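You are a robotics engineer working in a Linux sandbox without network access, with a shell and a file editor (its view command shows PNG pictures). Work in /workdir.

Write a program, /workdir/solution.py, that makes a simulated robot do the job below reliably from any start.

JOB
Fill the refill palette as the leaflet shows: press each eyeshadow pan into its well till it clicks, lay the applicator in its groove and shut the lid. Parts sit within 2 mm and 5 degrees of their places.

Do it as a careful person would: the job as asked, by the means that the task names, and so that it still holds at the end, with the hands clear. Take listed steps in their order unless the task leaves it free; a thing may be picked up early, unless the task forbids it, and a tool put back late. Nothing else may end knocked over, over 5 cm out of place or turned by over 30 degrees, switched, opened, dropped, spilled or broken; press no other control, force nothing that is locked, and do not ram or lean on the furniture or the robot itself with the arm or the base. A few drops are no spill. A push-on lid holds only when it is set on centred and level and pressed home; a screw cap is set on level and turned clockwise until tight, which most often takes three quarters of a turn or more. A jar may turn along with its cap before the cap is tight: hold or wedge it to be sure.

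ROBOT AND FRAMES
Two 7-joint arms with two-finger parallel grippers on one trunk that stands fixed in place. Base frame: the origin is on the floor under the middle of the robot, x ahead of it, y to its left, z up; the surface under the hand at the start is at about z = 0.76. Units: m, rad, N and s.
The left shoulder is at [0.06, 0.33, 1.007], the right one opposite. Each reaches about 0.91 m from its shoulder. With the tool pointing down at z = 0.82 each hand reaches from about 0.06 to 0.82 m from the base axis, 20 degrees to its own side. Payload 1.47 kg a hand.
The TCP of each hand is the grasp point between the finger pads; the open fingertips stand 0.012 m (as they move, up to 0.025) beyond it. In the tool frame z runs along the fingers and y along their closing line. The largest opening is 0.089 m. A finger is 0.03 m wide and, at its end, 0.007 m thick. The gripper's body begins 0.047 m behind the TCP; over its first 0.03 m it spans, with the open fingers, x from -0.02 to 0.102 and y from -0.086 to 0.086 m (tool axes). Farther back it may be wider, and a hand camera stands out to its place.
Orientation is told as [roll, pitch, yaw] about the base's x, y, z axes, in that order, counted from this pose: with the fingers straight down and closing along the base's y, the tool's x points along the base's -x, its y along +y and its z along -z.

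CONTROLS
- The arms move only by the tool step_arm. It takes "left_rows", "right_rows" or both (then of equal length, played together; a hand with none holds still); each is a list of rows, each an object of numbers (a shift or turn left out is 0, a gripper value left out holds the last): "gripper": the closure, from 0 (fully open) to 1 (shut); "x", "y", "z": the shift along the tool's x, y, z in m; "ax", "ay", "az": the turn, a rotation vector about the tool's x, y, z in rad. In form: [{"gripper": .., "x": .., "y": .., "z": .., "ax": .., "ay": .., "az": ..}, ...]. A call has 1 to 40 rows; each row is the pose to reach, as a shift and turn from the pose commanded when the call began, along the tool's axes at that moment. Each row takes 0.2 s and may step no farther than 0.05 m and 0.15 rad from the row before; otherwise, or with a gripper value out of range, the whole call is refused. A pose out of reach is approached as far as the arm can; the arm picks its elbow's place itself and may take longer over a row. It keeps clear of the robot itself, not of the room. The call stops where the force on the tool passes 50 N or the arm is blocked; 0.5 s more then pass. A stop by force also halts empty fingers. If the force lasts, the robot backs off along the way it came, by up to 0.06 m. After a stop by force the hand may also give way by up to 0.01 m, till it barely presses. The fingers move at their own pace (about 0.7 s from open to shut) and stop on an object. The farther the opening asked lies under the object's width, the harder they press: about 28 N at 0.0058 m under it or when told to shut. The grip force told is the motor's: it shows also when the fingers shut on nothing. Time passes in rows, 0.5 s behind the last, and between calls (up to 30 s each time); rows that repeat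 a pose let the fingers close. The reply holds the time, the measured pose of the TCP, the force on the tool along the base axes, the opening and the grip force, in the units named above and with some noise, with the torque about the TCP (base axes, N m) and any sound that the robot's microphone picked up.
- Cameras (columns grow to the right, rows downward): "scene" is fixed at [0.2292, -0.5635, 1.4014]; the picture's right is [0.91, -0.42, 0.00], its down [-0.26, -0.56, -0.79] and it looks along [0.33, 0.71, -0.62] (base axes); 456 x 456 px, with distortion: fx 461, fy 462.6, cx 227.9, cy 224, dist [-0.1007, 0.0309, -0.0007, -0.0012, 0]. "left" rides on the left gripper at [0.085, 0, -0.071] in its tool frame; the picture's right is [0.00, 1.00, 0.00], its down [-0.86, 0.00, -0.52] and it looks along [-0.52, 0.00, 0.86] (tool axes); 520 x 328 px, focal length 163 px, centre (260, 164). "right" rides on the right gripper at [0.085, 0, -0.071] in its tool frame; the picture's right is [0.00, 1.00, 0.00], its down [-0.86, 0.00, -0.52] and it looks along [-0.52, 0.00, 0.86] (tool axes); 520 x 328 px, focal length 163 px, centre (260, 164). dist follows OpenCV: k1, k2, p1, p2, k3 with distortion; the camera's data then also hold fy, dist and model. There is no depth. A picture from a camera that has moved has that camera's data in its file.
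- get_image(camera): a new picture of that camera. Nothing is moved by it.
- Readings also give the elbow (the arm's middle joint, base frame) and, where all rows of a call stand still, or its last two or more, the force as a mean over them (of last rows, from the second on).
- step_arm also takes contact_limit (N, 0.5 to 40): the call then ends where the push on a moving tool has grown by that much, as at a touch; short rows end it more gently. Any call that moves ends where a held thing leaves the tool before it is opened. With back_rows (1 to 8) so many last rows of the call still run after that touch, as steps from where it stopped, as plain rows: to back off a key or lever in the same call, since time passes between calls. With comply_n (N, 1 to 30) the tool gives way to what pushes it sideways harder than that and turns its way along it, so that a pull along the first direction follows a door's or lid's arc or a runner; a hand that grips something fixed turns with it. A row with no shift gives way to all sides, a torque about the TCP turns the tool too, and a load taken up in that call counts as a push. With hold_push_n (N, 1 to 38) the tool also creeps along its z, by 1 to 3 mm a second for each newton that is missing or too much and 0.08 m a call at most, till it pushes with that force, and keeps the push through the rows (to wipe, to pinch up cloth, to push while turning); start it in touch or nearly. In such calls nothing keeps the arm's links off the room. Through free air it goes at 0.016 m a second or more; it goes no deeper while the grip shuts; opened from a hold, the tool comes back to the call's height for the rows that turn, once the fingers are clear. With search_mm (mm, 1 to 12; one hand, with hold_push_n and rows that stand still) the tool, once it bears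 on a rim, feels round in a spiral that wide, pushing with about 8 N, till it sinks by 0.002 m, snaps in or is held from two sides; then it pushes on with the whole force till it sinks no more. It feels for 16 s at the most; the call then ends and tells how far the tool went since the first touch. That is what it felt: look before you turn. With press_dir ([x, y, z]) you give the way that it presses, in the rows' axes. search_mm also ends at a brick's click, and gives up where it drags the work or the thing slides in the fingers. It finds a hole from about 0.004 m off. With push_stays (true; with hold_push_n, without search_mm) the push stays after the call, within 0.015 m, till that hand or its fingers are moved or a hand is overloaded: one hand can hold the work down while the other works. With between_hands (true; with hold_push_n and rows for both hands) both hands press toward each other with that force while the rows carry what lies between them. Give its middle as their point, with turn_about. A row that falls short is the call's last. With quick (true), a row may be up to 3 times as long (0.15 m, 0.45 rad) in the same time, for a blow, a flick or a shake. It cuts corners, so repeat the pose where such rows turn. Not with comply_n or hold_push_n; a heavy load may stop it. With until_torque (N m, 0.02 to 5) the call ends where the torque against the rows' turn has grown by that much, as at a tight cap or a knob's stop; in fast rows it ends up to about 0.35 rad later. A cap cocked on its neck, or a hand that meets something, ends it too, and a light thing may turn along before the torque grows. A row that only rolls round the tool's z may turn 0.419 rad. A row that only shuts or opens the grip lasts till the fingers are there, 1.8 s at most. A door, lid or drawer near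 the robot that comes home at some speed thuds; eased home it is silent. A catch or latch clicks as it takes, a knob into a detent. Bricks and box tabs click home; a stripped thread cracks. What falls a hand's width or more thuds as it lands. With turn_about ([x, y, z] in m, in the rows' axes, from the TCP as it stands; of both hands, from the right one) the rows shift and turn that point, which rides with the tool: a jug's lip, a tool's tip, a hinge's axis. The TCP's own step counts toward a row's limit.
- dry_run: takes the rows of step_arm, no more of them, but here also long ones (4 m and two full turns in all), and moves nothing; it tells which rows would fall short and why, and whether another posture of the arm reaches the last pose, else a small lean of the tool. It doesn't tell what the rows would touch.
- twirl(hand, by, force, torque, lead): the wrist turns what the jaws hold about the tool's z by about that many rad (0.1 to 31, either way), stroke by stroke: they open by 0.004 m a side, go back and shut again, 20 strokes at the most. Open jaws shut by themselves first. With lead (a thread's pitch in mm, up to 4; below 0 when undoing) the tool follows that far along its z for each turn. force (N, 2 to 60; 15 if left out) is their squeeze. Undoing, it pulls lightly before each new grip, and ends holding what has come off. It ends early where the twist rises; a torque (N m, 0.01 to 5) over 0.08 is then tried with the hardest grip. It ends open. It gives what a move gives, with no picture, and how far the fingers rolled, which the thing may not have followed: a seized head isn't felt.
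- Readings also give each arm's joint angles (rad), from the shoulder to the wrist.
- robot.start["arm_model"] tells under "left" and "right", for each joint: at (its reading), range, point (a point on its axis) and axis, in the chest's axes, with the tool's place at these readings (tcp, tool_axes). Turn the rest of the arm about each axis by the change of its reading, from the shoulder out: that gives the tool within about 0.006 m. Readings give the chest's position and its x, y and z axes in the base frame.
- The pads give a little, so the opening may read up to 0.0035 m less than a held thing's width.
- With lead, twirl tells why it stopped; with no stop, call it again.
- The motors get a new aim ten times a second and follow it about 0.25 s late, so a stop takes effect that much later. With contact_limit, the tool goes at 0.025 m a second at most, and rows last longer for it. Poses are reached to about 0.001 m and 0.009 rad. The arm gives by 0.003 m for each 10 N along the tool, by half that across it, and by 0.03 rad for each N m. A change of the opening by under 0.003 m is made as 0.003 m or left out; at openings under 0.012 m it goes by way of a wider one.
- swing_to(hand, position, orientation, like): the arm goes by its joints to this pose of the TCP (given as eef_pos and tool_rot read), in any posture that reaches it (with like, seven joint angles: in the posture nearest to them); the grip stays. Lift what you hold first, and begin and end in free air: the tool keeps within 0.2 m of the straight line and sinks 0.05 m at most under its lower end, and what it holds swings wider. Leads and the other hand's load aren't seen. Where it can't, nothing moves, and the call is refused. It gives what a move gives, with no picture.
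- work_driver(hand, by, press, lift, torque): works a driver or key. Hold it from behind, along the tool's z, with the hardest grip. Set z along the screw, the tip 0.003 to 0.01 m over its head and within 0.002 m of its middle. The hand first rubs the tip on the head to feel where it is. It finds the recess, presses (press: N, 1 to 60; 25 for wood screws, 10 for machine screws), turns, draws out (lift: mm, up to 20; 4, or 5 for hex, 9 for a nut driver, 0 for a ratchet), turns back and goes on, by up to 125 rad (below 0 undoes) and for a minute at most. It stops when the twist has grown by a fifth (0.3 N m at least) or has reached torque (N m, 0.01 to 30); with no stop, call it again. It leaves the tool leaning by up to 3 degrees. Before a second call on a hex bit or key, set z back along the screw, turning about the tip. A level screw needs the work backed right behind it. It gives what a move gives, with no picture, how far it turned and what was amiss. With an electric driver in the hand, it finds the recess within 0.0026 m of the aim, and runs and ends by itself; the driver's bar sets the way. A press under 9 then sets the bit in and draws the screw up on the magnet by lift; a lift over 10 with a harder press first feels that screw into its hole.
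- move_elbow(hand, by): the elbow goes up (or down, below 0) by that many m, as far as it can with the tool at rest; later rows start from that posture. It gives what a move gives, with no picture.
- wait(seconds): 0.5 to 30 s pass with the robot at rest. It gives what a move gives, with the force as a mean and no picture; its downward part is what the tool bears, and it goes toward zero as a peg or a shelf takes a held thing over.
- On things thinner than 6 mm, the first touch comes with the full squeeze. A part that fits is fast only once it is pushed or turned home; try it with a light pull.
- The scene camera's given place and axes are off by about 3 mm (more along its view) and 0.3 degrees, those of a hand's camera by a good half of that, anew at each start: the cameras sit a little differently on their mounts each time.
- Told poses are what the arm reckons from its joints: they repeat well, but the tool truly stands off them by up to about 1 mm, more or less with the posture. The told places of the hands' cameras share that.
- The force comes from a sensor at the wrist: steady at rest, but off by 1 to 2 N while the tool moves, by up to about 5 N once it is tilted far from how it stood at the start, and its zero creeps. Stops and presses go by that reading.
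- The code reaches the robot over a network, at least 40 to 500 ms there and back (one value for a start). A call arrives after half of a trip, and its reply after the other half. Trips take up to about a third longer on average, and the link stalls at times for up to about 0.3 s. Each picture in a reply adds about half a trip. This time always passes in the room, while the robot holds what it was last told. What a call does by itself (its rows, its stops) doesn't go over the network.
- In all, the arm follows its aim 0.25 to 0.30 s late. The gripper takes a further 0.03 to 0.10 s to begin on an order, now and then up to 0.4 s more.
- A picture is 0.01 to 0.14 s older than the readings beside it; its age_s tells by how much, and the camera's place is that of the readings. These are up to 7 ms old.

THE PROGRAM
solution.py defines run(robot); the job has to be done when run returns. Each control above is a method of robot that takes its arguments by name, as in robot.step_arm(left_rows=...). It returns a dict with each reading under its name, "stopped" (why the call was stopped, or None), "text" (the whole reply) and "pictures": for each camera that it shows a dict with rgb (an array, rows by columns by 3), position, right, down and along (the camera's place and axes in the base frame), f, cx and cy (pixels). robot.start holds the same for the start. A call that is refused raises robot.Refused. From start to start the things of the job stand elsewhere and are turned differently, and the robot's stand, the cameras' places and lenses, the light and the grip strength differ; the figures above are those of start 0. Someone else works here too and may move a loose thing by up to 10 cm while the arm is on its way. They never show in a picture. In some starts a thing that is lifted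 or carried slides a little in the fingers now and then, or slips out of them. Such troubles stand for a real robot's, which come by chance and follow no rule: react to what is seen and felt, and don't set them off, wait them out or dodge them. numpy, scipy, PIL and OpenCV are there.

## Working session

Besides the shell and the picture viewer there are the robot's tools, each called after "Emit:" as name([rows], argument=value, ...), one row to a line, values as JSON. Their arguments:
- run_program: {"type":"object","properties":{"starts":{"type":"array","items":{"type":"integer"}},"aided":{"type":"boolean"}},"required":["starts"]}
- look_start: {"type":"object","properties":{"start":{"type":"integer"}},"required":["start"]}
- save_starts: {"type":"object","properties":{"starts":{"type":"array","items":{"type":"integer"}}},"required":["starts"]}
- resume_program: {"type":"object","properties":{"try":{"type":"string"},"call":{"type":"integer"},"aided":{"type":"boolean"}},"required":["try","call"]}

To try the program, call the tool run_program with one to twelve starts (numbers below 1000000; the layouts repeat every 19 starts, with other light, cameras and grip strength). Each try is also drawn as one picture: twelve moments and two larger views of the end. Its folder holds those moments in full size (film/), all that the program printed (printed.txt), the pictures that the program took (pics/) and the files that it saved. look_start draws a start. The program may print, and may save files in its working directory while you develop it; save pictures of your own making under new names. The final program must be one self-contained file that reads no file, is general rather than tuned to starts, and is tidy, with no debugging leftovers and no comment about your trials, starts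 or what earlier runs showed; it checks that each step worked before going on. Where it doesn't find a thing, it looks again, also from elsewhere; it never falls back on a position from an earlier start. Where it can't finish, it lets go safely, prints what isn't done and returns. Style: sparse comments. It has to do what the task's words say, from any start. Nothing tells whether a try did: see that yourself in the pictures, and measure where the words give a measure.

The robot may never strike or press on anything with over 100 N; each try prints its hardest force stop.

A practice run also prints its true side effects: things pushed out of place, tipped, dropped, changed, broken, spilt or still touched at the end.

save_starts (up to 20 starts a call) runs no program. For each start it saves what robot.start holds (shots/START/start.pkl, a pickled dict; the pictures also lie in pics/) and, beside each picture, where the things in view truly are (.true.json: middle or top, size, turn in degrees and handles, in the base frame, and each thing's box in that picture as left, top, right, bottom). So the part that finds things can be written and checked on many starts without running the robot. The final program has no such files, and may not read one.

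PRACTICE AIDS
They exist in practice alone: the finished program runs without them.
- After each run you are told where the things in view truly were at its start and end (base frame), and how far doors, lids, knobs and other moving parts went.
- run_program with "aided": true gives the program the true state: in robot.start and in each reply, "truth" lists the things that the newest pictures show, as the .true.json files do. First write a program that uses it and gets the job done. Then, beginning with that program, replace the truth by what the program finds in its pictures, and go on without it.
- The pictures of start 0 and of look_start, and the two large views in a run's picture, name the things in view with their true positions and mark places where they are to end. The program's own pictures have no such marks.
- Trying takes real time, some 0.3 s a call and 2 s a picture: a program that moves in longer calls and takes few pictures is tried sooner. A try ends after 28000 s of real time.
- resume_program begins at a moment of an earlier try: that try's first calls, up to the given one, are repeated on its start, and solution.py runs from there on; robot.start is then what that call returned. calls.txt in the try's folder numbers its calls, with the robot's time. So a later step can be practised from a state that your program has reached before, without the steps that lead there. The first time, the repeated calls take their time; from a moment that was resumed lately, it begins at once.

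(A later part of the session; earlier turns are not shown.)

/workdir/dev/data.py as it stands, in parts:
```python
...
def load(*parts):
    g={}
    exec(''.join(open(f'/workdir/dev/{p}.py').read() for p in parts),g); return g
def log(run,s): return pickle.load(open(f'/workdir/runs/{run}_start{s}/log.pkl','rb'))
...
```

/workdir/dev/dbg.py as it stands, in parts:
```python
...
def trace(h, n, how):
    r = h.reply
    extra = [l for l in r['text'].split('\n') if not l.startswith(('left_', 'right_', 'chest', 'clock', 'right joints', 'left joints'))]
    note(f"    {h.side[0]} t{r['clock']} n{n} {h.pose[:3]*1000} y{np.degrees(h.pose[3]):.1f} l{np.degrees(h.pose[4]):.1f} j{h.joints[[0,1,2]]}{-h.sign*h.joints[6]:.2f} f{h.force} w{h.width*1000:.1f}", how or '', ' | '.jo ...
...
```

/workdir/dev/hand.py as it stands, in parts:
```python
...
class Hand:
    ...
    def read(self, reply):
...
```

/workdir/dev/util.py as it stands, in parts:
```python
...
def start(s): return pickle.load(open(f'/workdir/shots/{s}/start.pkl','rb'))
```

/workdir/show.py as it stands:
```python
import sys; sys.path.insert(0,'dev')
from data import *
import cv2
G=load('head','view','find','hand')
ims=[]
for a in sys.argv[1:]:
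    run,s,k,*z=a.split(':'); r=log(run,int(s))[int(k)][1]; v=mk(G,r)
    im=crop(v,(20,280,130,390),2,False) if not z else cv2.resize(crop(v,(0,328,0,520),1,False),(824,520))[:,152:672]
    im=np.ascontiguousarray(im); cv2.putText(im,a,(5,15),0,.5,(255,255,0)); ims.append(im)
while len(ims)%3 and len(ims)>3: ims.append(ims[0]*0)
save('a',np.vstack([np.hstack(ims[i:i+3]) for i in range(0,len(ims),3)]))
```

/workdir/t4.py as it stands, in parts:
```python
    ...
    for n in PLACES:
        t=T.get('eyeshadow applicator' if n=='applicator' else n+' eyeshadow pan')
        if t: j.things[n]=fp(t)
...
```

```bash
cd /workdir && for s in 115 116 121 122; do echo "### $s"; grep -E "^==|MISHAP|LOST|DUD|SLIDE|PRESS|MISSED|SETDOWN|TRUTH refill palette \[|TRUTH (yellow|red|teal)" runs/038_start$s/trace.txt | cut -c1-100 | sed -E 's/TRUTH (refill )?//; s/ eyeshadow pan//; s/\[[^]]*\] ->//' | paste -sd' ' | tr -s ' ' | cut -c1-1800; done; echo; tail -42 runs/038_start115/trace.txt | cut -c1-230 | head -24; echo; tail -44 runs/038_start116/trace.txt | cut -c1-230 | head -26
```

```text
### 115
== cream SLIDE [ 10. -30.] palette [0.569, 0.01, 0.765] 103.0 0 DUD cream DUD cream DUD cream PRESS cream right -0.4 ['snap'] == yellow yellow [0.621, 0.326, 0.77] -66.0 0 MISHAP behind 10 LOST yellow yellow [0.465, 0.037, 0.766] -77.0 0 SLIDE [40. 10.] palette [0.609, 0.02, 0.765] 102.0 0 MISSED yellow 0.4 0.0 SETDOWN 774.5 False False yellow [0.393, 0.198, 0.766] -180.0 0 PRESS yellow left 0.1 ['snap'] == orange PRESS orange right 0.0 ['snap'] == red MISHAP behind 4 LOST red red [0.506, 0.011, 0.766] -69.0 0 SLIDE [30. 20.] palette [0.639, 0.041, 0.765] 103.0 0 SETDOWN 773.4 False False red [0.395, 0.197, 0.766] -180.0 0 SETDOWN 767.2 False False
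### 116
== cream PRESS cream right 0.1 ['snap'] == yellow MISSED yellow 0.7 0.0 yellow [0.577, 0.324, 0.77] -83.0 0 MISHAP behind 0 LOST yellow yellow [0.423, 0.094, 0.766] -46.0 0 SLIDE [ 0. -40.] palette [0.519, 0.003, 0.765] 37.0 0 SETDOWN 771.1 False False yellow [0.347, 0.192, 0.766] -88.0 0 PRESS yellow left 0.2 ['snap'] == orange PRESS orange right 0.0 ['snap'] == red MISHAP behind 0 LOST red red [0.515, 0.119, 0.766] -143.0 0 SLIDE [-60. -50.] palette [0.457, -0.049, 0.765] 36.0 0 SETDOWN 768.5 False False red [0.347, 0.189, 0.766] 180.0 0 PRESS red left 0.2 ['snap'] == pink PRESS pink right -0.1 ['snap'] == green PRESS green right -0.1 ['snap'] == teal MISHAP behind 1 LOST teal teal [0.334, -0.007, 0.766] -174.0 0 SLIDE [60. 40.]
### 121
== cream SLIDE [-40. 0.] palette [0.588, -0.079, 0.765] 28.0 0 PRESS cream right -0.1 ['snap'] == yellow MISHAP behind 1 LOST yellow yellow [0.596, 0.036, 0.766] -43.0 0 SLIDE [ 0. -40.] palette [0.588, -0.121, 0.765] 28.0 0 DUD yellow SETDOWN 773.7 False False yellow [0.447, 0.199, 0.766] -93.0 0 SETDOWN 767.0 True False yellow [0.447, 0.198, 0.775] -179.0 77 yellow [0.446, 0.198, 0.766] -179.0 180 SETDOWN 767.4 True False yellow [0.448, 0.199, 0.775] 88.0 102 yellow [0.447, 0.199, 0.771] -90.0 12 yellow [0.447, 0.199, 0.766] -90.0 0 PRESS yellow left -0.4 ['snap'] == orange PRESS orange right 0.1 ['snap'] == red MISHAP behind 4 LOST red red [0.568, -0.023, 0.766] -176.0 0 SLIDE [-80. -60.] palette [0.507, -0.183, 0.765] 28.0 0 SETDOWN 769.5 False False red [0.412, -0.293, 0.766] 39.0 0 PRESS red right -0.4 ['snap'] == pink PRESS pink right -0.2 ['snap'] palette [0.503, -0.187, 0.765] 28.0 0 == green PRESS green right 0.1 ['snap'] == teal MISHAP behind 6 LOST teal teal [0.398, -0.138, 0.766] -102.0 0 DUD teal DUD teal DUD teal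 DUD teal
### 122
== cream SLIDE [-30. 0.] palette [0.559, -0.084, 0.765] -166.0 0 PRESS cream right -0.5 ['snap'] == yellow PRESS yellow left -0.6 ['snap'] == orange PRESS orange right -0.2 ['snap'] == red PRESS red left 0.1 ['snap'] == pink PRESS pink right -0.1 ['snap'] == green LOST green SETDOWN 762.6 False False SETDOWN 779.8 False True PRESS green right 0.3 ['snap'] == teal PRESS teal left -0.3 ['snap'] == blue PRESS blue right -0.2 ['snap'] == purple PRESS purple left -0.1 ['snap'] == brown PRESS brown left 0.2 ['snap'] == applicator LOST applicator == lid

    l t606.7 n4 [393.4 197.5 780.5] y179.5 l-0.2 j[-1.7 -1.1  1.7]-2.42 f[0.1 0.4 0. ] w38.2  
    l t608.5 n5 [393.6 196.9 766.5] y179.5 l-0.2 j[-1.7 -1.1  1.7]-2.40 f[ 0.3  0.6 -0.1] w38.2 {'contact_limit': 3} 
    l t609.9 n1 [393.6 196.8 766.7] y179.5 l-0.2 j[-1.7 -1.1  1.7]-2.40 f[0.2 0.3 0.2] w28.1  
  look 58 gripped red side 0.7
  HELD red [ 0.1 -0.  -6.3]
  ROUTE 0.8 2
    l t615.0 n26 [585.5 163.9 798.8] y190.6 l-0.2 j[-2.4 -1.5  1.5]-3.06 f[ 0.2  0.4 -0.2] w28.1  left hand out of reach, approached as far as the arm can: row 19 (row 19: joint 6, 7 at its end (1 is at the shoulder); short by 0.0
    l t616.1 n18 [583.9 165.1 824. ] y190.2 l-0.3 j[-2.4 -1.4  1.6]-3.06 f[-0.5  0.4  0.2] w28.1  left hand out of reach, approached as far as the arm can: row 1 (row 1: joint 6, 7 at its end (1 is at the shoulder); short by 0.013
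  ROUTE 0.8 0
    l t617.1 n8 [583.6 162.1 822.6] y190.2 l-0.3 j[-2.4 -1.4  1.6]-3.07 f[ 0.1  0.3 -0.2] w28.1  left hand out of reach, approached as far as the arm can: row 1 (row 1: joint 6, 7 at its end (1 is at the shoulder); short by 0.017 
  look 59 hover side 0.7
  found palette [638.2  41.1 102.5] err [-0.8  0.1 -0.5] 715 635 0.93 3.8
  ROUTE 0.8 0
    l t618.6 n8 [583.4 159.6 821.5] y190.3 l-0.7 j[-2.4 -1.4  1.6]-3.06 f[ 0.3  0.3 -0.3] w28.1  left hand out of reach, approached as far as the arm can: row 1 (row 1: joint 6, 7 at its end (1 is at the shoulder); short by 0.016 
    l t619.6 n18 [581.3 160.9 840.6] y190.2 l-0.7 j[-2.4 -1.4  1.6]-3.06 f[ 0.2  0.5 -0.4] w28.1  left hand out of reach, approached as far as the arm can: row 1 (row 1: joint 6, 7 at its end (1 is at the shoulder); short by 0.011
  ROUTE 0.8 0
    l t620.6 n8 [581.1 158.3 839.4] y189.7 l-1.0 j[-2.4 -1.4  1.6]-3.06 f[ 0.1  0.4 -0.2] w28.1  left hand out of reach, approached as far as the arm can: row 1 (row 1: joint 6, 7 at its end (1 is at the shoulder); short by 0.017 
  look 60 hover side 0.7
  found palette [638.4  41.  102.6] err [-0.6 -0.  -0.4] 708 650 0.94 4.1
  ROUTE 0.8 0
    l t622.2 n8 [581.2 155.4 837.2] y189.8 l-1.4 j[-2.4 -1.4  1.6]-3.05 f[ 0.2  0.5 -0.2] w28.1  left hand out of reach, approached as far as the arm can: row 1 (row 1: joint 6, 7 at its end (1 is at the shoulder); short by 0.017 
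    l t623.2 n17 [579.8 156.  848.8] y189.6 l-1.4 j[-2.4 -1.4  1.6]-3.06 f[ 0.2  0.9 -0.1] w28.1  left hand out of reach, approached as far as the arm can: row 1 (row 1: joint 6, 7 at its end (1 is at the shoulder); short by 0.025
  ROUTE 0.8 0
    l t624.3 n8 [579.7 153.6 847.1] y189.6 l-1.4 j[-2.4 -1.4  1.6]-3.07 f[0.1 0.7 0. ] w28.1  left hand out of reach, approached as far as the arm can: row 1 (row 1: joint 6, 7 at its end (1 is at the shoulder); short by 0.017 m a

  TRUTH teal eyeshadow pan [0.62, 0.26, 0.771] -> [0.334, -0.007, 0.766] -174.0 0 
  found teal [330.3  -9.6  10. ] err [-3.7 -2.6  4. ] 0.8683025666946343
    r t484.0 n24 [292.2 -54.  829.9] y-130.1 l-14.3 j[ 1.  -0.3 -0.1]0.06 f[-0.5 -0.6 -0.3] w50.0  
  look 51 over teal side 0.7
  found teal [330.8  -7.   10. ] err [-3.2 -0.   4. ] OVER [np.float64(1.08), np.float64(0.91), np.float64(0.44)]
SLIDE [60. 40.]
    r t488.8 n18 [ 379.8 -421.1  950.1] y-215.9 l-0.1 j[ 0.3 -0.5 -0.5]0.57 f[-0.6 -0.6 -0.4] w50.0  
    l t494.2 n23 [476.4 -52.7 912.6] y50.2 l-0.0 j[-1.4 -0.9  1.7]2.04 f[ 0.  -0.6  0.1] w12.8  
    l t496.4 n7 [484.5 -93.5 795.1] y36.5 l0.2 j[-1.5 -1.   2. ]2.26 f[-0.3 -0.5  0.3] w12.8  
  look 52 hover side -0.3
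  found palette [454.1 -50.8  36.5] err [0.1 0.2 0.5] 641 396 0.92 1.9
    l t498.2 n3 [485.1 -92.3 783.1] y36.5 l0.2 j[-1.5 -1.   2. ]2.27 f[-0.2 -0.5  0.4] w12.8  
    l t500.1 n5 [486.  -92.1 769.5] y36.5 l0.2 j[-1.5 -1.1  2. ]2.28 f[-0.6 -0.1  1.1] w12.8 {'contact_limit': 3} stopped in row 5 (left hand): the force on the tool changed by as much as was asked; the commanded pose now lies on 
    l t501.6 n4 [485.9 -92.  796. ] y36.5 l0.2 j[-1.5 -1.   2. ]2.27 f[ 0.  -0.6  0.4] w12.8  
  look 53 slid side -0.3
  found palette [454.  -51.2  36.4] err [ 0.  -0.2  0.4] 661 408 0.94 1.4
    l t506.6 n19 [379.3 420.1 950.6] y122.4 l-0.0 j[-1.4 -0.8  0.9]1.86 f[ 0.  -0.9  0.2] w12.8  
    l t508.5 n0 [379.7 420.  950.1] y122.5 l0.1 j[-0.6 -0.5  0.2]1.39 f[ 0.1 -0.8  0.2] w12.8 STRAIGHTEN 
    l t513.0 n19 [483.7 -93.6 797.1] y36.3 l-0.1 j[0.2 0.7 0.7]1.41 f[ 0.2 -0.6  0.3] w12.8  
  look 54 hover side -0.4
  found palette [453.7 -51.4  36.5] err [-0.3 -0.4  0.5] 658 409 0.94 1.2
    l t514.8 n3 [484.3 -93.1 782.1] y36.3 l-0.1 j[0.2 0.7 0.7]1.40 f[ 0.1 -0.6  0.3] w12.8  
    l t516.5 n5 [484.4 -93.8 771.2] y36.3 l-0.1 j[0.3 0.8 0.7]1.40 f[0.  0.  1.1] w12.8 {'contact_limit': 3} stopped in row 5 (left hand): the force on the tool changed by as much as was asked; the commanded pose now lies on the r
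    l t518.1 n4 [485.1 -93.9 795.6] y36.3 l-0.1 j[0.2 0.7 0.7]1.41 f[ 0.1 -0.7  0. ] w12.8  
  look 55 slid side -0.4
  found palette [453.7 -51.2  36.5] err [-0.3 -0.2  0.5] 636 401 0.91 0.9
```

```bash
cd /workdir && grep -v "^    [lr] t" runs/038_start115/trace.txt | sed -n 1,75p | cut -c1-190
```

```text
  look 0 survey side 0.4
  look 1 survey side -0.5
  look 2 survey side 0.4
  look 3 survey side -0.7
leaflet 217.5344190299511 [723.  -99.9 760. ]
  found cream [461.3 135.2  50. ] err [-186.7  324.2  -44. ] 0.46313327418113176
  found yellow [628.3 295.1  10. ] err [ 1.3 -0.9 -5. ] 0.9196524901460116
  found orange [ 595.9 -219.8   80. ] err [ 1.9 -0.8 -7. ] 0.6178771833597708
  found red [679.5 324.8   0. ] err [ 0.5 -0.2  6. ] 0.8277255804108478
  found green [ 649.5 -133.3    0. ] err [1.5 0.7 3. ] 0.9139315419747986
  found teal [683.3 268.2  10. ] err [ 0.3 -1.8  9. ] 0.8390657933474078
  found blue [ 596.  -158.9   80. ] err [2.  0.1 0. ] 0.923398749120587
  found purple [633.  234.8   0. ] err [ 1.  -1.2  6. ] 0.9358080068905161
  found brown [687.9 215.7  10. ] err [-0.1  0.7  2. ] 0.9224737467148327
  found applicator [586.8 261.6  92. ] err [ 2.8 -0.4 -2. ] 0.5831735
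  look 4 inspect side 0.4
  found palette [559.6  39.  103.1] err [1.6 0.  0.1] 643 723 0.94 3.3
  look 5 inspect side -0.5
  found palette [559.5  38.9 103.4] err [ 1.5 -0.1  0.3] 690 744 0.96 -1.5
== cream
SLIDE [ 10. -30.]
  look 6 hover side 0.5
  found palette [558.   40.3 103.3] err [-0.   1.3  0.3] 602 569 0.99 3.4
  look 7 slid side 0.6
  TRUTH refill palette [0.558, 0.039, 0.765] -> [0.569, 0.01, 0.765] 103.0 0 
  TRUTH refill palette lid [0.48, 0.021, 0.823] -> [0.491, -0.008, 0.823] None None 105.0
  found palette [568.7  11.8 103. ] err [-0.3  1.8 -0. ] 601 535 0.96 3.4
  look 8 above cream side 0.6
  found cream [462.5 116.1   9.3] err [-185.5  306.1    5.3] 0.02
  DUD cream
  look 9 search cream side 0.6
  look 10 search cream side 0.6
  look 11 search cream side 0.6
  look 12 search cream side 0.6
  found cream [523.8  48.5  10. ] err [-124.2  238.5    6. ] 0.2679717501769182
  look 13 over cream side 0.6
  found cream [528.3  45.7  10. ] err [-119.7  235.7    6. ] OVER [np.float64(0.46), np.float64(0.35), np.float64(0.31)]
  FELT it 772.9
  DUD cream
  look 14 search cream side 0.6
  look 15 search cream side 0.5
  look 16 search cream side 0.6
  found cream [552.7 -60.2  10. ] err [-95.3 129.8   6. ] 0.38271771013422545
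  look 17 over cream side -0.7
  found cream [532.4 -48.5  40. ] err [-115.6  141.5   36. ] OVER [np.float64(0.24), np.float64(0.36), np.float64(0.37)]
  DUD cream
  look 18 search cream side -0.8
  look 19 search cream side 0.5
  look 20 search cream side 0.5
  look 21 search cream side 0.5
  look 22 search cream side -0.7
  look 23 search cream side -0.6
  found cream [ 649. -189.    0.] err [ 1.  1. -4.] 0.487805010461026
  look 24 over cream side -0.7
  found cream [ 645.  -174.5   90. ] err [-3.  15.5 -4. ] OVER [np.float64(0.11), np.float64(0.09), np.float64(0.12)]
  FELT it 776.8
  RIM cream 1.47 0
  look 25 above cream side -0.6
  found cream [ 649.2 -188.7    4.2] err [1.2 1.3 0.2] 0.42
  look 26 gripped cream side -0.6
  HELD cream [-0.2 -0.  -5.2]
  ROUTE 0.8 0
  look 27 hover side -0.6
  found palette [569.3   9.4 103. ] err [ 0.3 -0.6  0. ] 706 705 0.98 -1.8
  INHAND cream [ 1.2 -0.8 -0.5] tilt 1
  touch 5.1 [-1.  -0.2  5.1]
  PRESS cream right -0.4 ['snap']
  look 28 seated cream side -0.7
  found palette [568.9   8.9 102.8] err [ 0.9 -0.1 -0.2] 759 716 0.98 -1.5
  SEAT cream [0.4 0.4] 0.773 0
== yellow
  look 29 above yellow side 0.5
  TRUTH yellow eyeshadow pan [0.627, 0.296, 0.77] -> [0.621, 0.326, 0.77] -66.0 0 
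  found yellow [625.9 328.4  24.1] err [4.9 2.4 0.1] 0.23
  look 30 over yellow side 0.5
```

```bash
cd /workdir && tail -19 runs/038_start116/trace.txt | cut -c1-150; echo; grep -n "" runs/038_start115/trace.txt | tail -62 | head -22 | cut -c1-170
```

```text
  found palette [453.7 -51.2  36.5] err [-0.3 -0.2  0.5] 636 401 0.91 0.9
    l t519.6 n2 [483.9 -93.3 795.5] y36.3 l-0.2 j[0.2 0.7 0.7]1.41 f[ 0.2 -0.8  0.1] w12.8  
  look 56 hover side -0.4
  found palette [453.9 -51.4  36.5] err [-0.1 -0.4  0.5] 657 407 0.93 0.9
    l t521.4 n3 [485.2 -92.8 783. ] y36.6 l0.1 j[0.3 0.7 0.7]1.40 f[ 0.2 -0.5  0.3] w12.8  
    l t523.2 n5 [485.2 -93.7 771. ] y36.6 l0.1 j[0.3 0.8 0.7]1.39 f[ 0.  -0.3  1.4] w12.8 {'contact_limit': 3} stopped in row 5 (left hand): the force
    l t524.7 n4 [485.6 -93.6 795.8] y36.7 l0.1 j[0.2 0.7 0.7]1.41 f[ 0.  -0.6  0.2] w12.8  
  look 57 slid side -0.3
  found palette [453.9 -51.5  36.5] err [-0.1 -0.5  0.5] 660 400 0.92 1.0
    l t526.3 n2 [484.6 -93.  795.5] y36.7 l0.1 j[0.2 0.7 0.7]1.41 f[ 0.1 -0.8  0.1] w12.8  
  look 58 hover side -0.3
  found palette [453.8 -51.3  36.5] err [-0.2 -0.3  0.5] 656 395 0.92 1.0
    l t528.0 n3 [485.2 -94.3 782.6] y36.2 l-0.3 j[0.2 0.7 0.7]1.41 f[ 0.1 -0.8  0.4] w12.8  
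    l t529.7 n5 [485.  -94.2 771.1] y36.1 l0.1 j[0.3 0.8 0.7]1.40 f[-0.1 -0.5  0.9] w12.8 {'contact_limit': 3} stopped in row 5 (left hand): the force
    l t531.2 n4 [484.9 -93.8 796.4] y36.1 l0.1 j[0.3 0.7 0.7]1.42 f[ 0.2 -0.9  0. ] w12.8  
  look 59 slid side -0.3
  found palette [454.  -51.4  36.5] err [-0.  -0.4  0.5] 663 407 0.9 1.1
    l t533.1 n3 [484.8 -94.  796. ] y36.1 l0.1 j[0.3 0.7 0.7]1.41 f[ 0.3 -1.1  0. ] w16.0  
    l t537.6 n19 [379.7 420.4 949.2] y122.1 l-0.4 j[-0.6 -0.5  0.2]1.41 f[ 0.2 -0.9  0.3] w16.0  

332:    l t569.8 n6 [503.4  10.6 814.8] y200.3 l-45.9 j[ 1.   0.4 -0.1]-2.20 f[ 0.1  1.  -0.5] w28.1  
333:  ROUTE 0.8 0
334:    l t575.8 n17 [394.  200.3 814.5] y89.6 l-46.0 j[-0.9  0.6  0.6]-0.78 f[ 0.2  0.6 -0.3] w28.1  
335:    l t579.0 n14 [394.7 200.1 773.4] y89.8 l-46.1 j[-0.8  0.7  0.6]-0.75 f[0.7 0.7 0.7] w28.1 {'contact_limit': 3} stopped in row 12 (left hand): the force on the too
336:  SETDOWN 773.4 False False
337:    l t580.6 n3 [394.6 200.  773.4] y89.8 l-46.1 j[-0.8  0.7  0.6]-0.75 f[ 0.5  0.3 -0.2] w32.0  
338:    l t582.6 n6 [394.2 199.8 815.2] y89.7 l-45.9 j[-0.9  0.6  0.6]-0.78 f[ 0.4  0.5 -0.3] w32.0  
339:    l t587.4 n20 [339.6 221.9 829.9] y158.8 l-14.4 j[-1.2 -0.6  1.1]-1.97 f[0.2 0.4 0. ] w50.0  
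340:  look 56 over red side 0.7
341:  TRUTH red eyeshadow pan [0.507, 0.011, 0.767] -> [0.395, 0.197, 0.766] -180.0 0 
342:  found red [394.1 198.    0. ] err [-0.9  1.   0. ] OVER [np.float64(1.15), np.float64(0.97), np.float64(0.57)]
343:    l t591.5 n13 [394.5 198.4 819.6] y180.1 l-0.0 j[-1.7 -0.9  1.6]-2.52 f[0.1 0.3 0.2] w0.0  
344:    l t595.1 n16 [394.8 197.3 772. ] y180.1 l-0.0 j[-1.8 -1.   1.7]-2.47 f[0.2 0.5 0.7] w0.0 {'contact_limit': 3} stopped in row 15 (left hand): the force on the tool
345:  FELT it 772.5
346:    l t596.5 n3 [394.2 197.4 782. ] y180.1 l0.3 j[-1.8 -1.   1.7]-2.47 f[-0.1  0.4  0. ] w0.0  
347:  RIM red 0.03 0
348:    l t600.6 n19 [381.9 380.5 942.1] y250.1 l0.1 j[-2.2 -1.2  1.2]-3.06 f[0.  0.3 0.1] w0.0  left hand out of reach, approached as far as the arm can: row 16 (row 16:
349:    l t604.5 n15 [394.7 198.6 805.7] y180.0 l-0.2 j[-1.7 -1.   1.6]-2.45 f[ 0.   0.4 -0.1] w38.2  
350:  look 57 above red side 0.7
351:  found red [393.6 197.5  -0.4] err [-0.4  0.5 -0.4] 0.58
352:    l t606.7 n4 [393.4 197.5 780.5] y179.5 l-0.2 j[-1.7 -1.1  1.7]-2.42 f[0.1 0.4 0. ] w38.2  
353:    l t608.5 n5 [393.6 196.9 766.5] y179.5 l-0.2 j[-1.7 -1.1  1.7]-2.40 f[ 0.3  0.6 -0.1] w38.2 {'contact_limit': 3} 
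```

```bash
cd /workdir && python show.py 038:115:1:w 038:115:3:w 038:115:23:w 038:115:24 038:115:25 038:116:56 && awk '$2>515 && $2<522' runs/038_start116/calls.txt; awk '$2>594 && $2<602' runs/038_start115/calls.txt; cat dev/data.py
```

```text
234 516.5 s step_arm
235 518.1 s step_arm
236 518.2 s get_image
237 519.6 s step_arm
238 519.8 s get_image
239 521.4 s step_arm
231 595.1 s step_arm
232 596.5 s step_arm
233 600.6 s step_arm
import numpy as np,sys,glob,pickle,time; sys.path.insert(0,'/workdir/dev')
from util import things,start,save
def load(*parts):
    g={}
    exec(''.join(open(f'/workdir/dev/{p}.py').read() for p in parts),g); return g
def log(run,s): return pickle.load(open(f'/workdir/runs/{run}_start{s}/log.pkl','rb'))
def tru(r): return {t['name']:t for t in r.get('truth',[])}
def mk(g,r): return g['View'](r['pictures'][r['side']],*r['arm'],np.ravel(r['trim'])[0],r['shift'],r['white'])
def crop(v,box=(100,230,180,340),k=3,mask=True):
    import cv2,numpy as np
    im=(v.rgb*150).clip(0,255); 
    if mask: im[...,0]+=50*(1-v.free)
    return cv2.resize(im[box[0]:box[1],box[2]:box[3]].clip(0,255).astype(np.uint8),None,fx=k,fy=k,interpolation=cv2.INTER_CUBIC)
```

View /workdir/v/a.png

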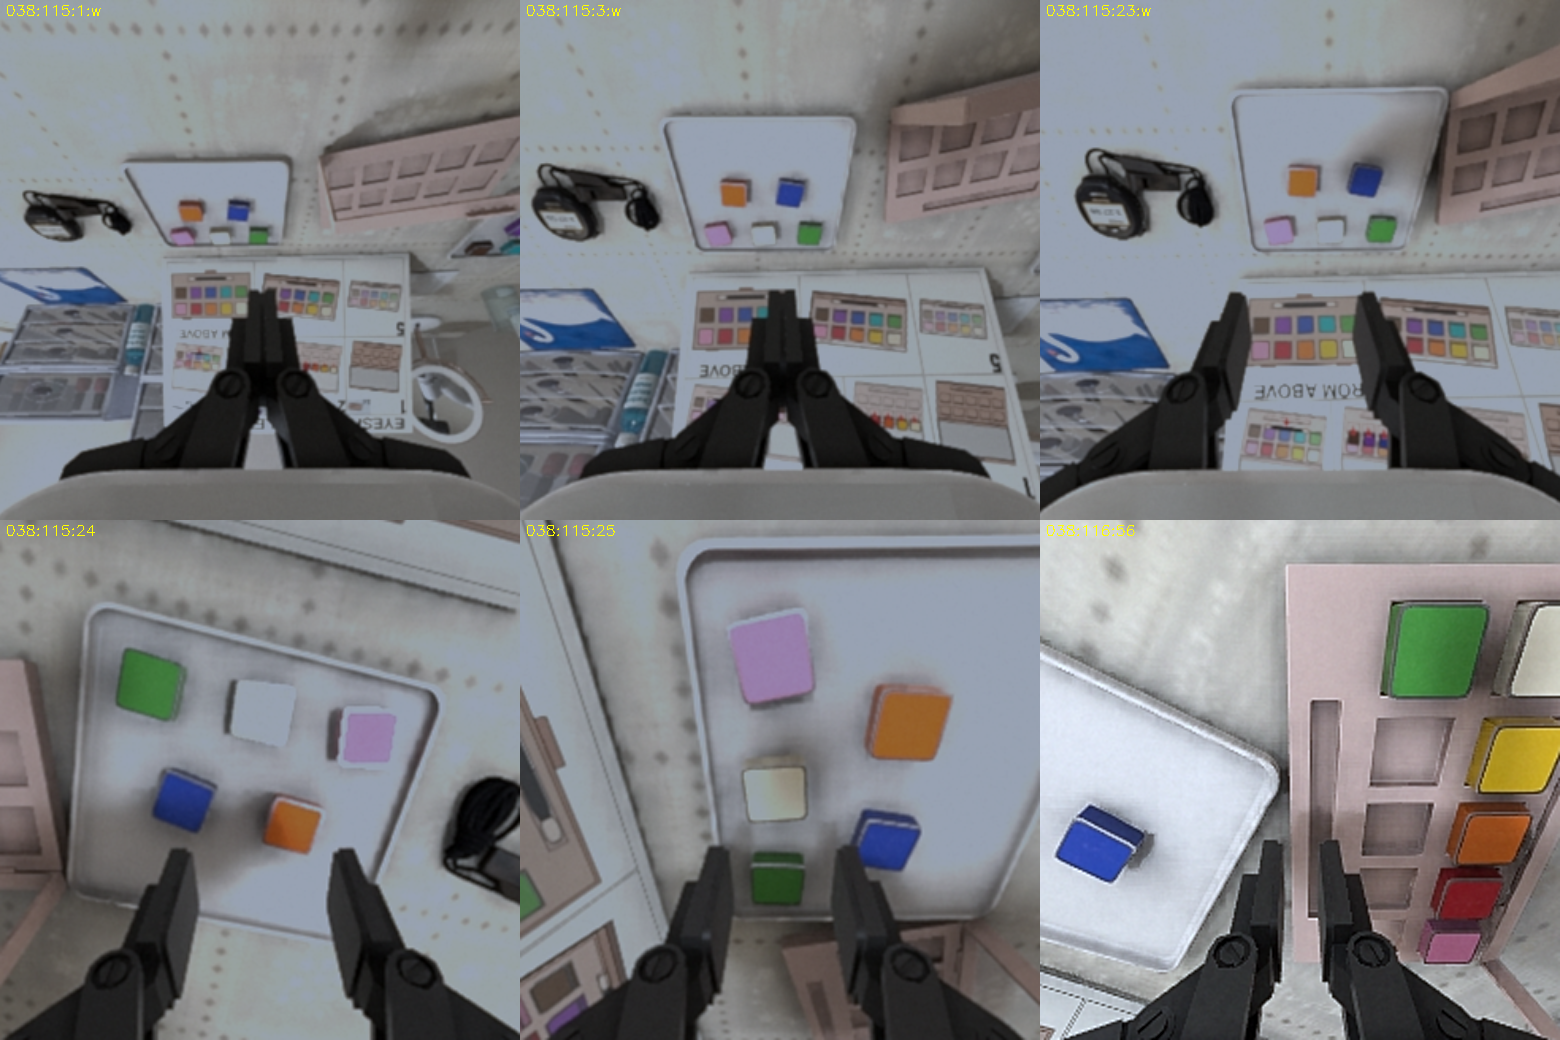

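```bash
cd /workdir && sed -n 1,44p dev/view.py; sed -n 1,156p dev/find.py
```

```text
class View:
    """A hand camera's picture, white-balanced, with the hand itself masked out."""

    def __init__(self, picture, p, R, width, lift=0., side=0., white=None):
        self.R = Rotation.from_matrix(np.c_[picture['right'], picture['down'], picture['along']]).as_matrix()
        self.told = np.array(picture['position'])
        self.p = self.told + side * self.R[:, 0] + [0, 0, lift]
        self.f, self.centre = picture['f'], np.array([picture['cx'], picture['cy']]) - .5
        self.tool, self.side = (p, R, width), side
        rgb = picture['rgb'].astype(np.float32)
        self.white = np.median(rgb[:len(rgb) // 2:4, ::4].reshape(-1, 3), 0).clip(1) if white is None else white
        self.rgb = rgb / self.white
        self.gray = self.rgb.mean(2)
        self.free = np.ones(rgb.shape[:2], np.float32)
        self.free[int(.86 * len(rgb)):] = 0
        tip = fingertip(width)
        for sign in (-1, 1):
            for part in (((0, tip), (.007, tip), (.012, -.012), (-.001, -.03)),
                         ((.012, -.012), (.034, -.034), (.034, -.045), (-.003, -.045))):
                corners = [(x, sign * (width / 2 + y), z) for y, z in part for x in (-.015, .016)]
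                self.hide(p + np.array(corners) @ R.T)

    def hide(self, corners):
        hull = cv2.convexHull(self.pixels(corners).round().clip(-2000, 2000).astype(np.int32))
        cv2.fillConvexPoly(self.free, hull, 0)
        cv2.polylines(self.free, [hull], True, 0, 2)

    def pixels(self, points):
        d = (points - self.p) @ self.R
        return d[..., :2] / np.maximum(d[..., 2:], 1e-3) * self.f + self.centre

    def sample(self, image, uv):
        return cv2.remap(image, uv.astype(np.float32), None, cv2.INTER_LINEAR)

    def warp(self, image, points):
        uv = self.pixels(points)
        return self.sample(image, uv), self.sample(self.free, uv) > .99


def fingertip(width):
    return np.interp(width, [0, .015, .028, .045, .06, .089], [.0243, .025, .025, .0235, .021, .012])




def outline(centre, half, z, weight, step=.002, margin=.003):
    """Rows of x, y, z, outward normal and the colour weights of a signal that rises outward."""
    rows = []
    for axis in (0, 1):
        length = half[1 - axis] - margin
        for sign in (-1, 1):
            normal = np.eye(2)[axis] * sign
            for u in np.linspace(-length, length, int(2 * length / step) + 2):
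                rows.append([*(centre + normal * half + normal[::-1] * u), z, *normal, *weight])
    return np.array(rows)


def fit_edges(view, pose, edges, spans, faint, swell=1e-5, play=1e-5):
    """Draws a flat pose onto the picture's edges; the outline may swell and the camera's height has some play.

    Gives the pose, the number and share of the visible edge points that agree with it, and the swelling."""
    first = np.r_[pose, 0, view.p[2]]
    x, slack = first, np.array([.05, .05, 1, swell, play])

    def project(x, rows, shift=0):
        return view.pixels(place(x[:3], rows[:, :2] + x[3] * rows[:, 3:5] + shift, rows[:, 2] + first[4] - x[4]))

    for span in spans:
        uv = project(x, edges)
        along = project(x, edges, edges[:, [4, 3]] * [-.001, .001]) - uv
        normal = along[:, ::-1] * [1, -1] / np.linalg.norm(along, axis=1, keepdims=True).clip(1e-9)
        normal *= np.sign(((project(x, edges, edges[:, 3:5] * .001) - uv) * normal).sum(1, keepdims=True))
        offsets = np.arange(-span - 1.5, span + 1.55, .1)
        line = uv[:, None] + normal[:, None] * offsets[:, None]
        profile = (view.sample(view.rgb, line) * edges[:, None, 5:]).sum(2)
        slope = 10 * gaussian_filter1d(profile, 5, axis=1, order=1)[:, 15:-15]
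        peak = (slope * (1 - .3 * (offsets[15:-15] / span) ** 2)).argmax(1)
        seen = view.sample(view.free, line).min(1) > .99
        ok = seen & (peak > 0) & (peak < slope.shape[1] - 1) & (slope.max(1) > faint)
        if ok.sum() < 12:
            return np.array(pose), 0, 0., 0.
        found = (uv + normal * offsets[15 + peak][:, None])[ok]

        def misses(x):
            return np.r_[((project(x, edges[ok]) - found) * normal[ok]).sum(1), (x - first) / slack]

        x = least_squares(misses, x, loss='cauchy', f_scale=span / 5, x_scale=[.001, .001, .01, .001, .001]).x
    agree = (abs(misses(x)[:-5]) < .6).sum()
    view.p[2] = x[4]
    return x[:3], agree, agree / seen.sum(), x[3]


def hollow_edges(filled):
    bright = np.full(3, 1 / 3)
    parts = [outline(WELLS[c], np.full(2, WELL_HALF), TOP, bright) for c in WELLS if c not in filled]
    return np.vstack(parts + [outline(GROOVE, GROOVE_HALF, TOP, bright)])


def top_edges(centre, z, tint, step):
    hue = tint - STEEL * (tint @ STEEL) / (STEEL @ STEEL)
    return outline(centre, np.full(2, .0127), z, -hue / (hue @ tint), step, .004)


def block(pose, centre, half, low, high):
    corners = centre + lattice([-1, 1], [-1, 1]).reshape(-1, 2) * half
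    return np.vstack([place(pose, corners, z) for z in (low, high)])


def match_palette(view, filled, centre, radius, yaws, step):
    """The flat pose near centre where the wells, the groove, the seated pans and the pink top match best."""
    n = int(.115 / step)
    axis = np.arange(-n - int(radius / step), n + int(radius / step) + 1) * step
    rgb, seen = view.warp(view.rgb, place(np.r_[centre, 0], lattice(axis, axis), TOP))
    gray = np.log(blur(rgb.mean(2), .0012 / step) + .1)
    slope = np.stack(np.gradient(gray, step), -1)
    slope /= np.hypot(np.linalg.norm(slope, axis=2, keepdims=True), 25)
    redness = (rgb[..., 0] - rgb[..., 1]) / (rgb.sum(2) + .1)
    pink = np.interp(redness, [.008, .022, .06, .09], [-1, 1, 1, 0])
    seen = cv2.erode(seen.astype(np.uint8), np.ones((3, 3)))
    image = (np.dstack([slope, pink]) * seen[..., None]).astype(np.float32)
    rgb, seen = view.warp(view.rgb, place(np.r_[centre, 0], lattice(axis, axis), SEATED))
    tops = cv2.blur(likeness(rgb) * seen[..., None], (int(.013 / step) * 2 + 1,) * 2)
    edges, cells = hollow_edges(filled), lattice(*[np.arange(-n, n + 1) * step] * 2)
    best = []
    for yaw in yaws:
        model = np.zeros((2 * n + 1, 2 * n + 1, 3), np.float32)
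        i, j = (edges[:, :2] @ turn(yaw).T / step + n).round().astype(int).T
        np.add.at(model, (i, j), np.c_[edges[:, 3:5] @ turn(yaw).T, 0 * i])
        inside = cells @ turn(yaw)
        beyond = (abs(inside) - PALETTE).max(2)
        around = (beyond > .004) & (beyond < .016) & (inside[..., 1] < .04)
        model[..., 2] = ((beyond < 0) - 2. * around) * step ** 2 * 6e3
        score = cv2.matchTemplate(image, model, cv2.TM_CCORR)
        for k, colour in enumerate(COLOURS):
            if colour in filled:
                i, j = (turn(yaw) @ WELLS[colour] / step + n).round().astype(int)
                score += 80 * tops[i:i + len(score), j:j + len(score), k]
        i, j = np.unravel_index(score.argmax(), score.shape)
        best.append((score[i, j], np.r_[centre + axis[[i + n, j + n]], yaw]))
    return best_of(best)


def fit_palette(view, pose, filled, play):
    rim = outline(np.zeros(2), PALETTE, TOP, (-2, 2, 0), .003, .008)
    rim[((local(pose, view.p) - rim[:, :2]) * rim[:, 3:5]).sum(1) > 0, 2] = TABLE
    edges = np.vstack([rim[rim[:, 4] < .5], hollow_edges(filled)])
    seated = [colour for colour in WELLS if colour in filled]
    rise = (SEATED - edges[:, 2:3]) / (view.p[2] - edges[:, 2:3])
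    sight = [edges[:, :2] + k * rise * (local(pose, view.p) - edges[:, :2]) for k in (0, 1)]
    covered = np.zeros(len(edges), bool)
    for colour in seated:
        covered |= (abs(np.subtract(sight, WELLS[colour])).max(2) < PAN_HALF + .003).any(0)
    tops = [top_edges(WELLS[c], SEATED, np.array(COLOURS[c]), .003) for c in seated]
    return fit_edges(view, pose, np.vstack([edges[~covered], *tops]), (3, 2, 1.5), .015, play=play)


def chroma(rgb):
    r, g, b = np.moveaxis(np.asarray(rgb), -1, 0)
    total = r + g + b + .02
    return np.stack([(r - g) / total, (r + g - 2 * b) / total / 1.73, np.log(total)], -1)


def likeness(rgb):
    """How well colours match each pan's, allowing for the hand's warm shadow."""
    tints = chroma(list(COLOURS.values()))
    miss = chroma(rgb)[..., None, :] - tints
    shade = (-miss[..., 2]).clip(0, .9)
    spread = .022 + .17 * np.hypot(*tints.T[:2]) + .04 * shade
    far = (miss[..., 0] ** 2 + (miss[..., 1] - .03 * shade) ** 2) / spread ** 2
    far += ((miss[..., 2] + .7 * shade) / .45) ** 2
    return np.exp(-far / 2) * (far == far.min(-1, keepdims=True))


def match_pans(view, centre, radius, z, breadths=(PAN_HALF,), any_colour=0.):
    """Even oblongs near centre, a pan's length long: their flat poses, scores for each colour and half breadths."""
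    cells = lattice(*[np.arange(-radius - .02, radius + .02, .0015)] * 2)
    found, scores = [np.r_[centre, 0, PAN_HALF]], [np.zeros(len(COLOURS))]
    for breadth, yaw in ((b, np.radians(a)) for b in breadths for a in range(0, 90 if b == PAN_HALF else 180, 10)):
        sizes = [round(half / .0015) - 2 for half in (breadth, PAN_HALF)]
        window = tuple(2 * n - 1 for n in sizes[::-1])
        points = place(np.r_[centre, yaw], cells, z)
        rgb, seen = view.warp(view.rgb, points)
        middle = cv2.blur(rgb, window)
        level = np.linalg.norm(middle, axis=2) + .2
        grain = (cv2.blur(rgb * rgb, window) - middle ** 2).sum(2)
        oblong = (1 if breadth == PAN_HALF else .85) / (1 + grain / (.16 * level) ** 2)
        for axis, (n, along) in enumerate(zip(sizes, ((window[0], 1), (1, window[1])))):
            strip = cv2.blur(rgb, along)
            for sign in (-1, 1):
                inner = np.roll(strip, n * sign, axis)
                change = np.max([((np.roll(strip, (n + k) * sign, axis) - inner) ** 2).sum(2) for k in (2, 3, 4)], 0)
                oblong *= np.sqrt(np.tanh(np.sqrt(change) / level / .2))
        oblong *= (cv2.blur(seen.astype(np.float32), (17, 17)) > .9) * (np.linalg.norm(cells, axis=2) < radius)
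        peaks = (oblong > .1) & (oblong == cv2.dilate(oblong, np.ones((5, 5))))
        found.append(np.c_[points[peaks][:, :2], np.tile((yaw, breadth), (peaks.sum(), 1))])
        scores.append(oblong[peaks][:, None] * (likeness(middle[peaks]) + any_colour))
    found = np.vstack(found)
    return found[:, :3], dict(zip(COLOURS, np.vstack(scores).T)), found[:, 3]
```

```bash
cd /workdir && cat > t24.py <<'E'
import sys; sys.path.insert(0,'dev')
from data import *
import glob,pickle,re
rows=[]
for d in sorted(glob.glob('runs/0[2-9]*')):
    try: L=pickle.load(open(d+'/log.pkl','rb')); T=open(d+'/trace.txt').read()
    except Exception: continue
    if '== cream' not in T or 'white' not in L[1][1]: continue
    s=int(d.split('start')[1])
    pre,post=T.split('== cream',1)
    f=lambda name,t:[l.split()[-1][:4] for l in t.split('\n') if l.startswith('  found '+name) and 'OVER' not in l][:1]
    w=[np.round(L[k][1]['white']).astype(int).tolist() for k in (0,1)]
    sat=(L[3][1]['pictures']['right']['rgb'][:200].min(2)>=250).mean()
    rows.append((s,w[1],round(float(sat),3),f('cream',pre),f('cream',post),f('pink',pre),post.split('== yellow')[0].count('DUD')))
seen=set()
for r in sorted(rows,key=lambda r:-np.mean(r[1])):
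    if r[0] not in seen: print(*r); seen.add(r[0])
E
python t24.py | awk 'NR<=26 || NR%8==0'
```

```text
115 [251, 235, 213] 0.106 ['0.46'] ['0.02'] [] 3
77 [213, 205, 195] 0.001 ['0.85'] ['0.85'] ['0.77'] 0
96 [216, 196, 178] 0.0 ['0.85'] ['0.77'] ['0.84'] 0
60 [199, 195, 186] 0.0 ['0.71'] ['0.49'] ['0.68'] 0
95 [225, 187, 166] 0.0 ['0.58'] ['0.7'] ['0.64'] 0
70 [203, 184, 178] 0.0 ['0.83'] ['0.6'] ['0.82'] 0
80 [198, 189, 176] 0.001 ['0.73'] ['0.8'] ['0.77'] 0
101 [197, 187, 178] 0.001 ['0.78'] ['0.33'] ['0.74'] 0
58 [200, 186, 173] 0.002 ['0.88'] ['0.95'] ['0.86'] 0
56 [192, 182, 176] 0.057 ['0.88'] ['0.4'] ['0.78'] 0
4002 [200, 183, 164] 0.0 ['0.81'] ['0.78'] ['0.62'] 0
65 [190, 184, 172] 0.001 ['0.91'] ['0.85'] ['0.90'] 0
85 [196, 179, 166] 0.0 ['0.77'] ['0.85'] ['0.64'] 0
63 [182, 183, 175] 0.0 ['0.84'] ['0.51'] ['0.80'] 0
74 [193, 181, 166] 0.001 ['0.85'] ['0.72'] ['0.76'] 0
90 [197, 180, 163] 0.0 ['0.84'] ['0.69'] ['0.77'] 0
76 [198, 179, 162] 0.0 ['0.85'] ['0.59'] ['0.77'] 0
86 [192, 179, 166] 0.0 ['0.82'] ['0.84'] ['0.72'] 0
75 [182, 180, 174] 0.0 ['0.87'] ['0.61'] ['0.80'] 0
59 [187, 175, 168] 0.0 ['0.77'] ['0.81'] ['0.74'] 0
55 [185, 177, 168] 0.0 ['0.84'] ['0.17'] ['0.75'] 1
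102 [195, 176, 157] 0.0 ['0.69'] ['0.79'] ['0.72'] 0
42 [176, 174, 176] 0.0 ['0.80'] ['0.84'] ['0.76'] 0
116 [186, 175, 163] 0.001 ['0.84'] ['0.86'] ['0.74'] 0
71 [193, 176, 154] 0.0 ['0.86'] ['0.73'] ['0.88'] 0
66 [177, 172, 168] 0.0 ['0.89'] ['0.89'] ['0.80'] 0
89 [181, 162, 149] 0.0 ['0.62'] ['0.75'] ['0.69'] 0
81 [173, 158, 150] 0.0 ['0.82'] ['0.49'] ['0.69'] 0
79 [162, 152, 137] 0.0 ['0.90'] ['0.64'] ['0.87'] 0
```

Emit:
save_starts(starts=[200,201,202,203,204,205,206,207,208,209,210,211,212,213,214,215,216,217,218,115])

```text
shots/200: start.pkl, pics/000_scene.true.json, pics/000_right.true.json, pics/000_left.true.json
shots/201: start.pkl, pics/000_scene.true.json, pics/000_right.true.json, pics/000_left.true.json
shots/202: start.pkl, pics/000_scene.true.json, pics/000_right.true.json, pics/000_left.true.json
shots/203: start.pkl, pics/000_scene.true.json, pics/000_right.true.json, pics/000_left.true.json
shots/204: start.pkl, pics/000_scene.true.json, pics/000_right.true.json, pics/000_left.true.json
shots/205: start.pkl, pics/000_scene.true.json, pics/000_right.true.json, pics/000_left.true.json
shots/206: start.pkl, pics/000_scene.true.json, pics/000_right.true.json, pics/000_left.true.json
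shots/207: start.pkl, pics/000_scene.true.json, pics/000_right.true.json, pics/000_left.true.json
shots/208: start.pkl, pics/000_scene.true.json, pics/000_right.true.json, pics/000_left.true.json
shots/209: start.pkl, pics/000_scene.true.json, pics/000_right.true.json, pics/000_left.true.json
shots/210: start.pkl, pics/000_scene.true.json, pics/000_right.true.json, pics/000_left.true.json
shots/211: start.pkl, pics/000_scene.true.json, pics/000_right.true.json, pics/000_left.true.json
shots/212: start.pkl, pics/000_scene.true.json, pics/000_right.true.json, pics/000_left.true.json
shots/213: start.pkl, pics/000_scene.true.json, pics/000_right.true.json, pics/000_left.true.json
shots/214: start.pkl, pics/000_scene.true.json, pics/000_right.true.json, pics/000_left.true.json
shots/215: start.pkl, pics/000_scene.true.json, pics/000_right.true.json, pics/000_left.true.json
shots/216: start.pkl, pics/000_scene.true.json, pics/000_right.true.json, pics/000_left.true.json
shots/217: start.pkl, pics/000_scene.true.json, pics/000_right.true.json, pics/000_left.true.json
shots/218: start.pkl, pics/000_scene.true.json, pics/000_right.true.json, pics/000_left.true.json
shots/115: start.pkl, pics/000_scene.true.json, pics/000_right.true.json, pics/000_left.true.json
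```

Emit:
save_starts(starts=[219,220,221,222,223,224,225,226,227,228,229,230,231,232,233,234,235,236,237,238])

```text
shots/219: start.pkl, pics/000_scene.true.json, pics/000_right.true.json, pics/000_left.true.json
shots/220: start.pkl, pics/000_scene.true.json, pics/000_right.true.json, pics/000_left.true.json
shots/221: start.pkl, pics/000_scene.true.json, pics/000_right.true.json, pics/000_left.true.json
shots/222: start.pkl, pics/000_scene.true.json, pics/000_right.true.json, pics/000_left.true.json
shots/223: start.pkl, pics/000_scene.true.json, pics/000_right.true.json, pics/000_left.true.json
shots/224: start.pkl, pics/000_scene.true.json, pics/000_right.true.json, pics/000_left.true.json
shots/225: start.pkl, pics/000_scene.true.json, pics/000_right.true.json, pics/000_left.true.json
shots/226: start.pkl, pics/000_scene.true.json, pics/000_right.true.json, pics/000_left.true.json
shots/227: start.pkl, pics/000_scene.true.json, pics/000_right.true.json, pics/000_left.true.json
shots/228: start.pkl, pics/000_scene.true.json, pics/000_right.true.json, pics/000_left.true.json
shots/229: start.pkl, pics/000_scene.true.json, pics/000_right.true.json, pics/000_left.true.json
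shots/230: start.pkl, pics/000_scene.true.json, pics/000_right.true.json, pics/000_left.true.json
shots/231: start.pkl, pics/000_scene.true.json, pics/000_right.true.json, pics/000_left.true.json
shots/232: start.pkl, pics/000_scene.true.json, pics/000_right.true.json, pics/000_left.true.json
shots/233: start.pkl, pics/000_scene.true.json, pics/000_right.true.json, pics/000_left.true.json
shots/234: start.pkl, pics/000_scene.true.json, pics/000_right.true.json, pics/000_left.true.json
shots/235: start.pkl, pics/000_scene.true.json, pics/000_right.true.json, pics/000_left.true.json
shots/236: start.pkl, pics/000_scene.true.json, pics/000_right.true.json, pics/000_left.true.json
shots/237: start.pkl, pics/000_scene.true.json, pics/000_right.true.json, pics/000_left.true.json
shots/238: start.pkl, pics/000_scene.true.json, pics/000_right.true.json, pics/000_left.true.json
```

Emit:
save_starts(starts=[239,240,241,242,243,244,245,246,247,248,249,250,251,252,253,254,255,256,257,258])

```text
shots/239: start.pkl, pics/000_scene.true.json, pics/000_right.true.json, pics/000_left.true.json
shots/240: start.pkl, pics/000_scene.true.json, pics/000_right.true.json, pics/000_left.true.json
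shots/241: start.pkl, pics/000_scene.true.json, pics/000_right.true.json, pics/000_left.true.json
shots/242: start.pkl, pics/000_scene.true.json, pics/000_right.true.json, pics/000_left.true.json
shots/243: start.pkl, pics/000_scene.true.json, pics/000_right.true.json, pics/000_left.true.json
shots/244: start.pkl, pics/000_scene.true.json, pics/000_right.true.json, pics/000_left.true.json
shots/245: start.pkl, pics/000_scene.true.json, pics/000_right.true.json, pics/000_left.true.json
shots/246: start.pkl, pics/000_scene.true.json, pics/000_right.true.json, pics/000_left.true.json
shots/247: start.pkl, pics/000_scene.true.json, pics/000_right.true.json, pics/000_left.true.json
shots/248: start.pkl, pics/000_scene.true.json, pics/000_right.true.json, pics/000_left.true.json
shots/249: start.pkl, pics/000_scene.true.json, pics/000_right.true.json, pics/000_left.true.json
shots/250: start.pkl, pics/000_scene.true.json, pics/000_right.true.json, pics/000_left.true.json
shots/251: start.pkl, pics/000_scene.true.json, pics/000_right.true.json, pics/000_left.true.json
shots/252: start.pkl, pics/000_scene.true.json, pics/000_right.true.json, pics/000_left.true.json
shots/253: start.pkl, pics/000_scene.true.json, pics/000_right.true.json, pics/000_left.true.json
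shots/254: start.pkl, pics/000_scene.true.json, pics/000_right.true.json, pics/000_left.true.json
shots/255: start.pkl, pics/000_scene.true.json, pics/000_right.true.json, pics/000_left.true.json
shots/256: start.pkl, pics/000_scene.true.json, pics/000_right.true.json, pics/000_left.true.json
shots/257: start.pkl, pics/000_scene.true.json, pics/000_right.true.json, pics/000_left.true.json
shots/258: start.pkl, pics/000_scene.true.json, pics/000_right.true.json, pics/000_left.true.json
```

```bash
cd /workdir && python - <<'E'
import glob,pickle,numpy as np
R=[]
for f in glob.glob('shots/*/start.pkl'):
    s=int(f.split('/')[1]); d=pickle.load(open(f,'rb'))
    for c in ('left','right'):
        im=d['pictures'][c]['rgb']; R.append((s,c,np.percentile(im[150:270,170:350].reshape(-1,3),70,axis=0).astype(int),round(float((im.max(2)>=254).mean()),3)))
R.sort(key=lambda r:-r[2].max())
print(len(R))
for r in R[:16]+R[len(R)//2:][:1]+R[-6:]: print(*r)
E
```

```text
158
256 right [251 239 221] 0.202
216 right [238 214 200] 0.108
200 right [236 233 235] 0.169
115 right [236 223 207] 0.179
230 right [224 223 229] 0.304
7 right [228 204 183] 0.09
18 right [217 204 194] 0.094
250 right [217 185 163] 0.0
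241 right [214 197 188] 0.053
9 right [212 198 188] 0.014
233 right [211 198 186] 0.038
217 right [211 202 188] 0.015
234 right [211 201 196] 0.003
16 right [211 193 190] 0.045
12 right [210 189 163] 0.0
204 right [209 191 182] 0.001
206 right [172 159 156] 0.0
212 left [98 85 77] 0.0
214 left [98 83 72] 0.001
240 left [92 82 75] 0.0
253 left [91 80 69] 0.0
221 left [90 85 84] 0.0
244 left [81 77 69] 0.038
```

```bash
cd /workdir && cat > solution.py <<'E'
import numpy as np
def run(robot):
    print(robot.start['left_joint angles'], robot.start['left_elbow'], robot.start['left_eef_pos'])
    for by in (.2, .2):
        try:
            r = robot.move_elbow(hand='left', by=by)
            print(r['clock'], r['left_joint angles'], r['left_elbow'], r['left_eef_pos'], r['left_tool_rot'], r['text'][-200:] if r['stopped'] else '')
        except robot.Refused as e: print('refused', e)
E
```

```text
(no output)
```

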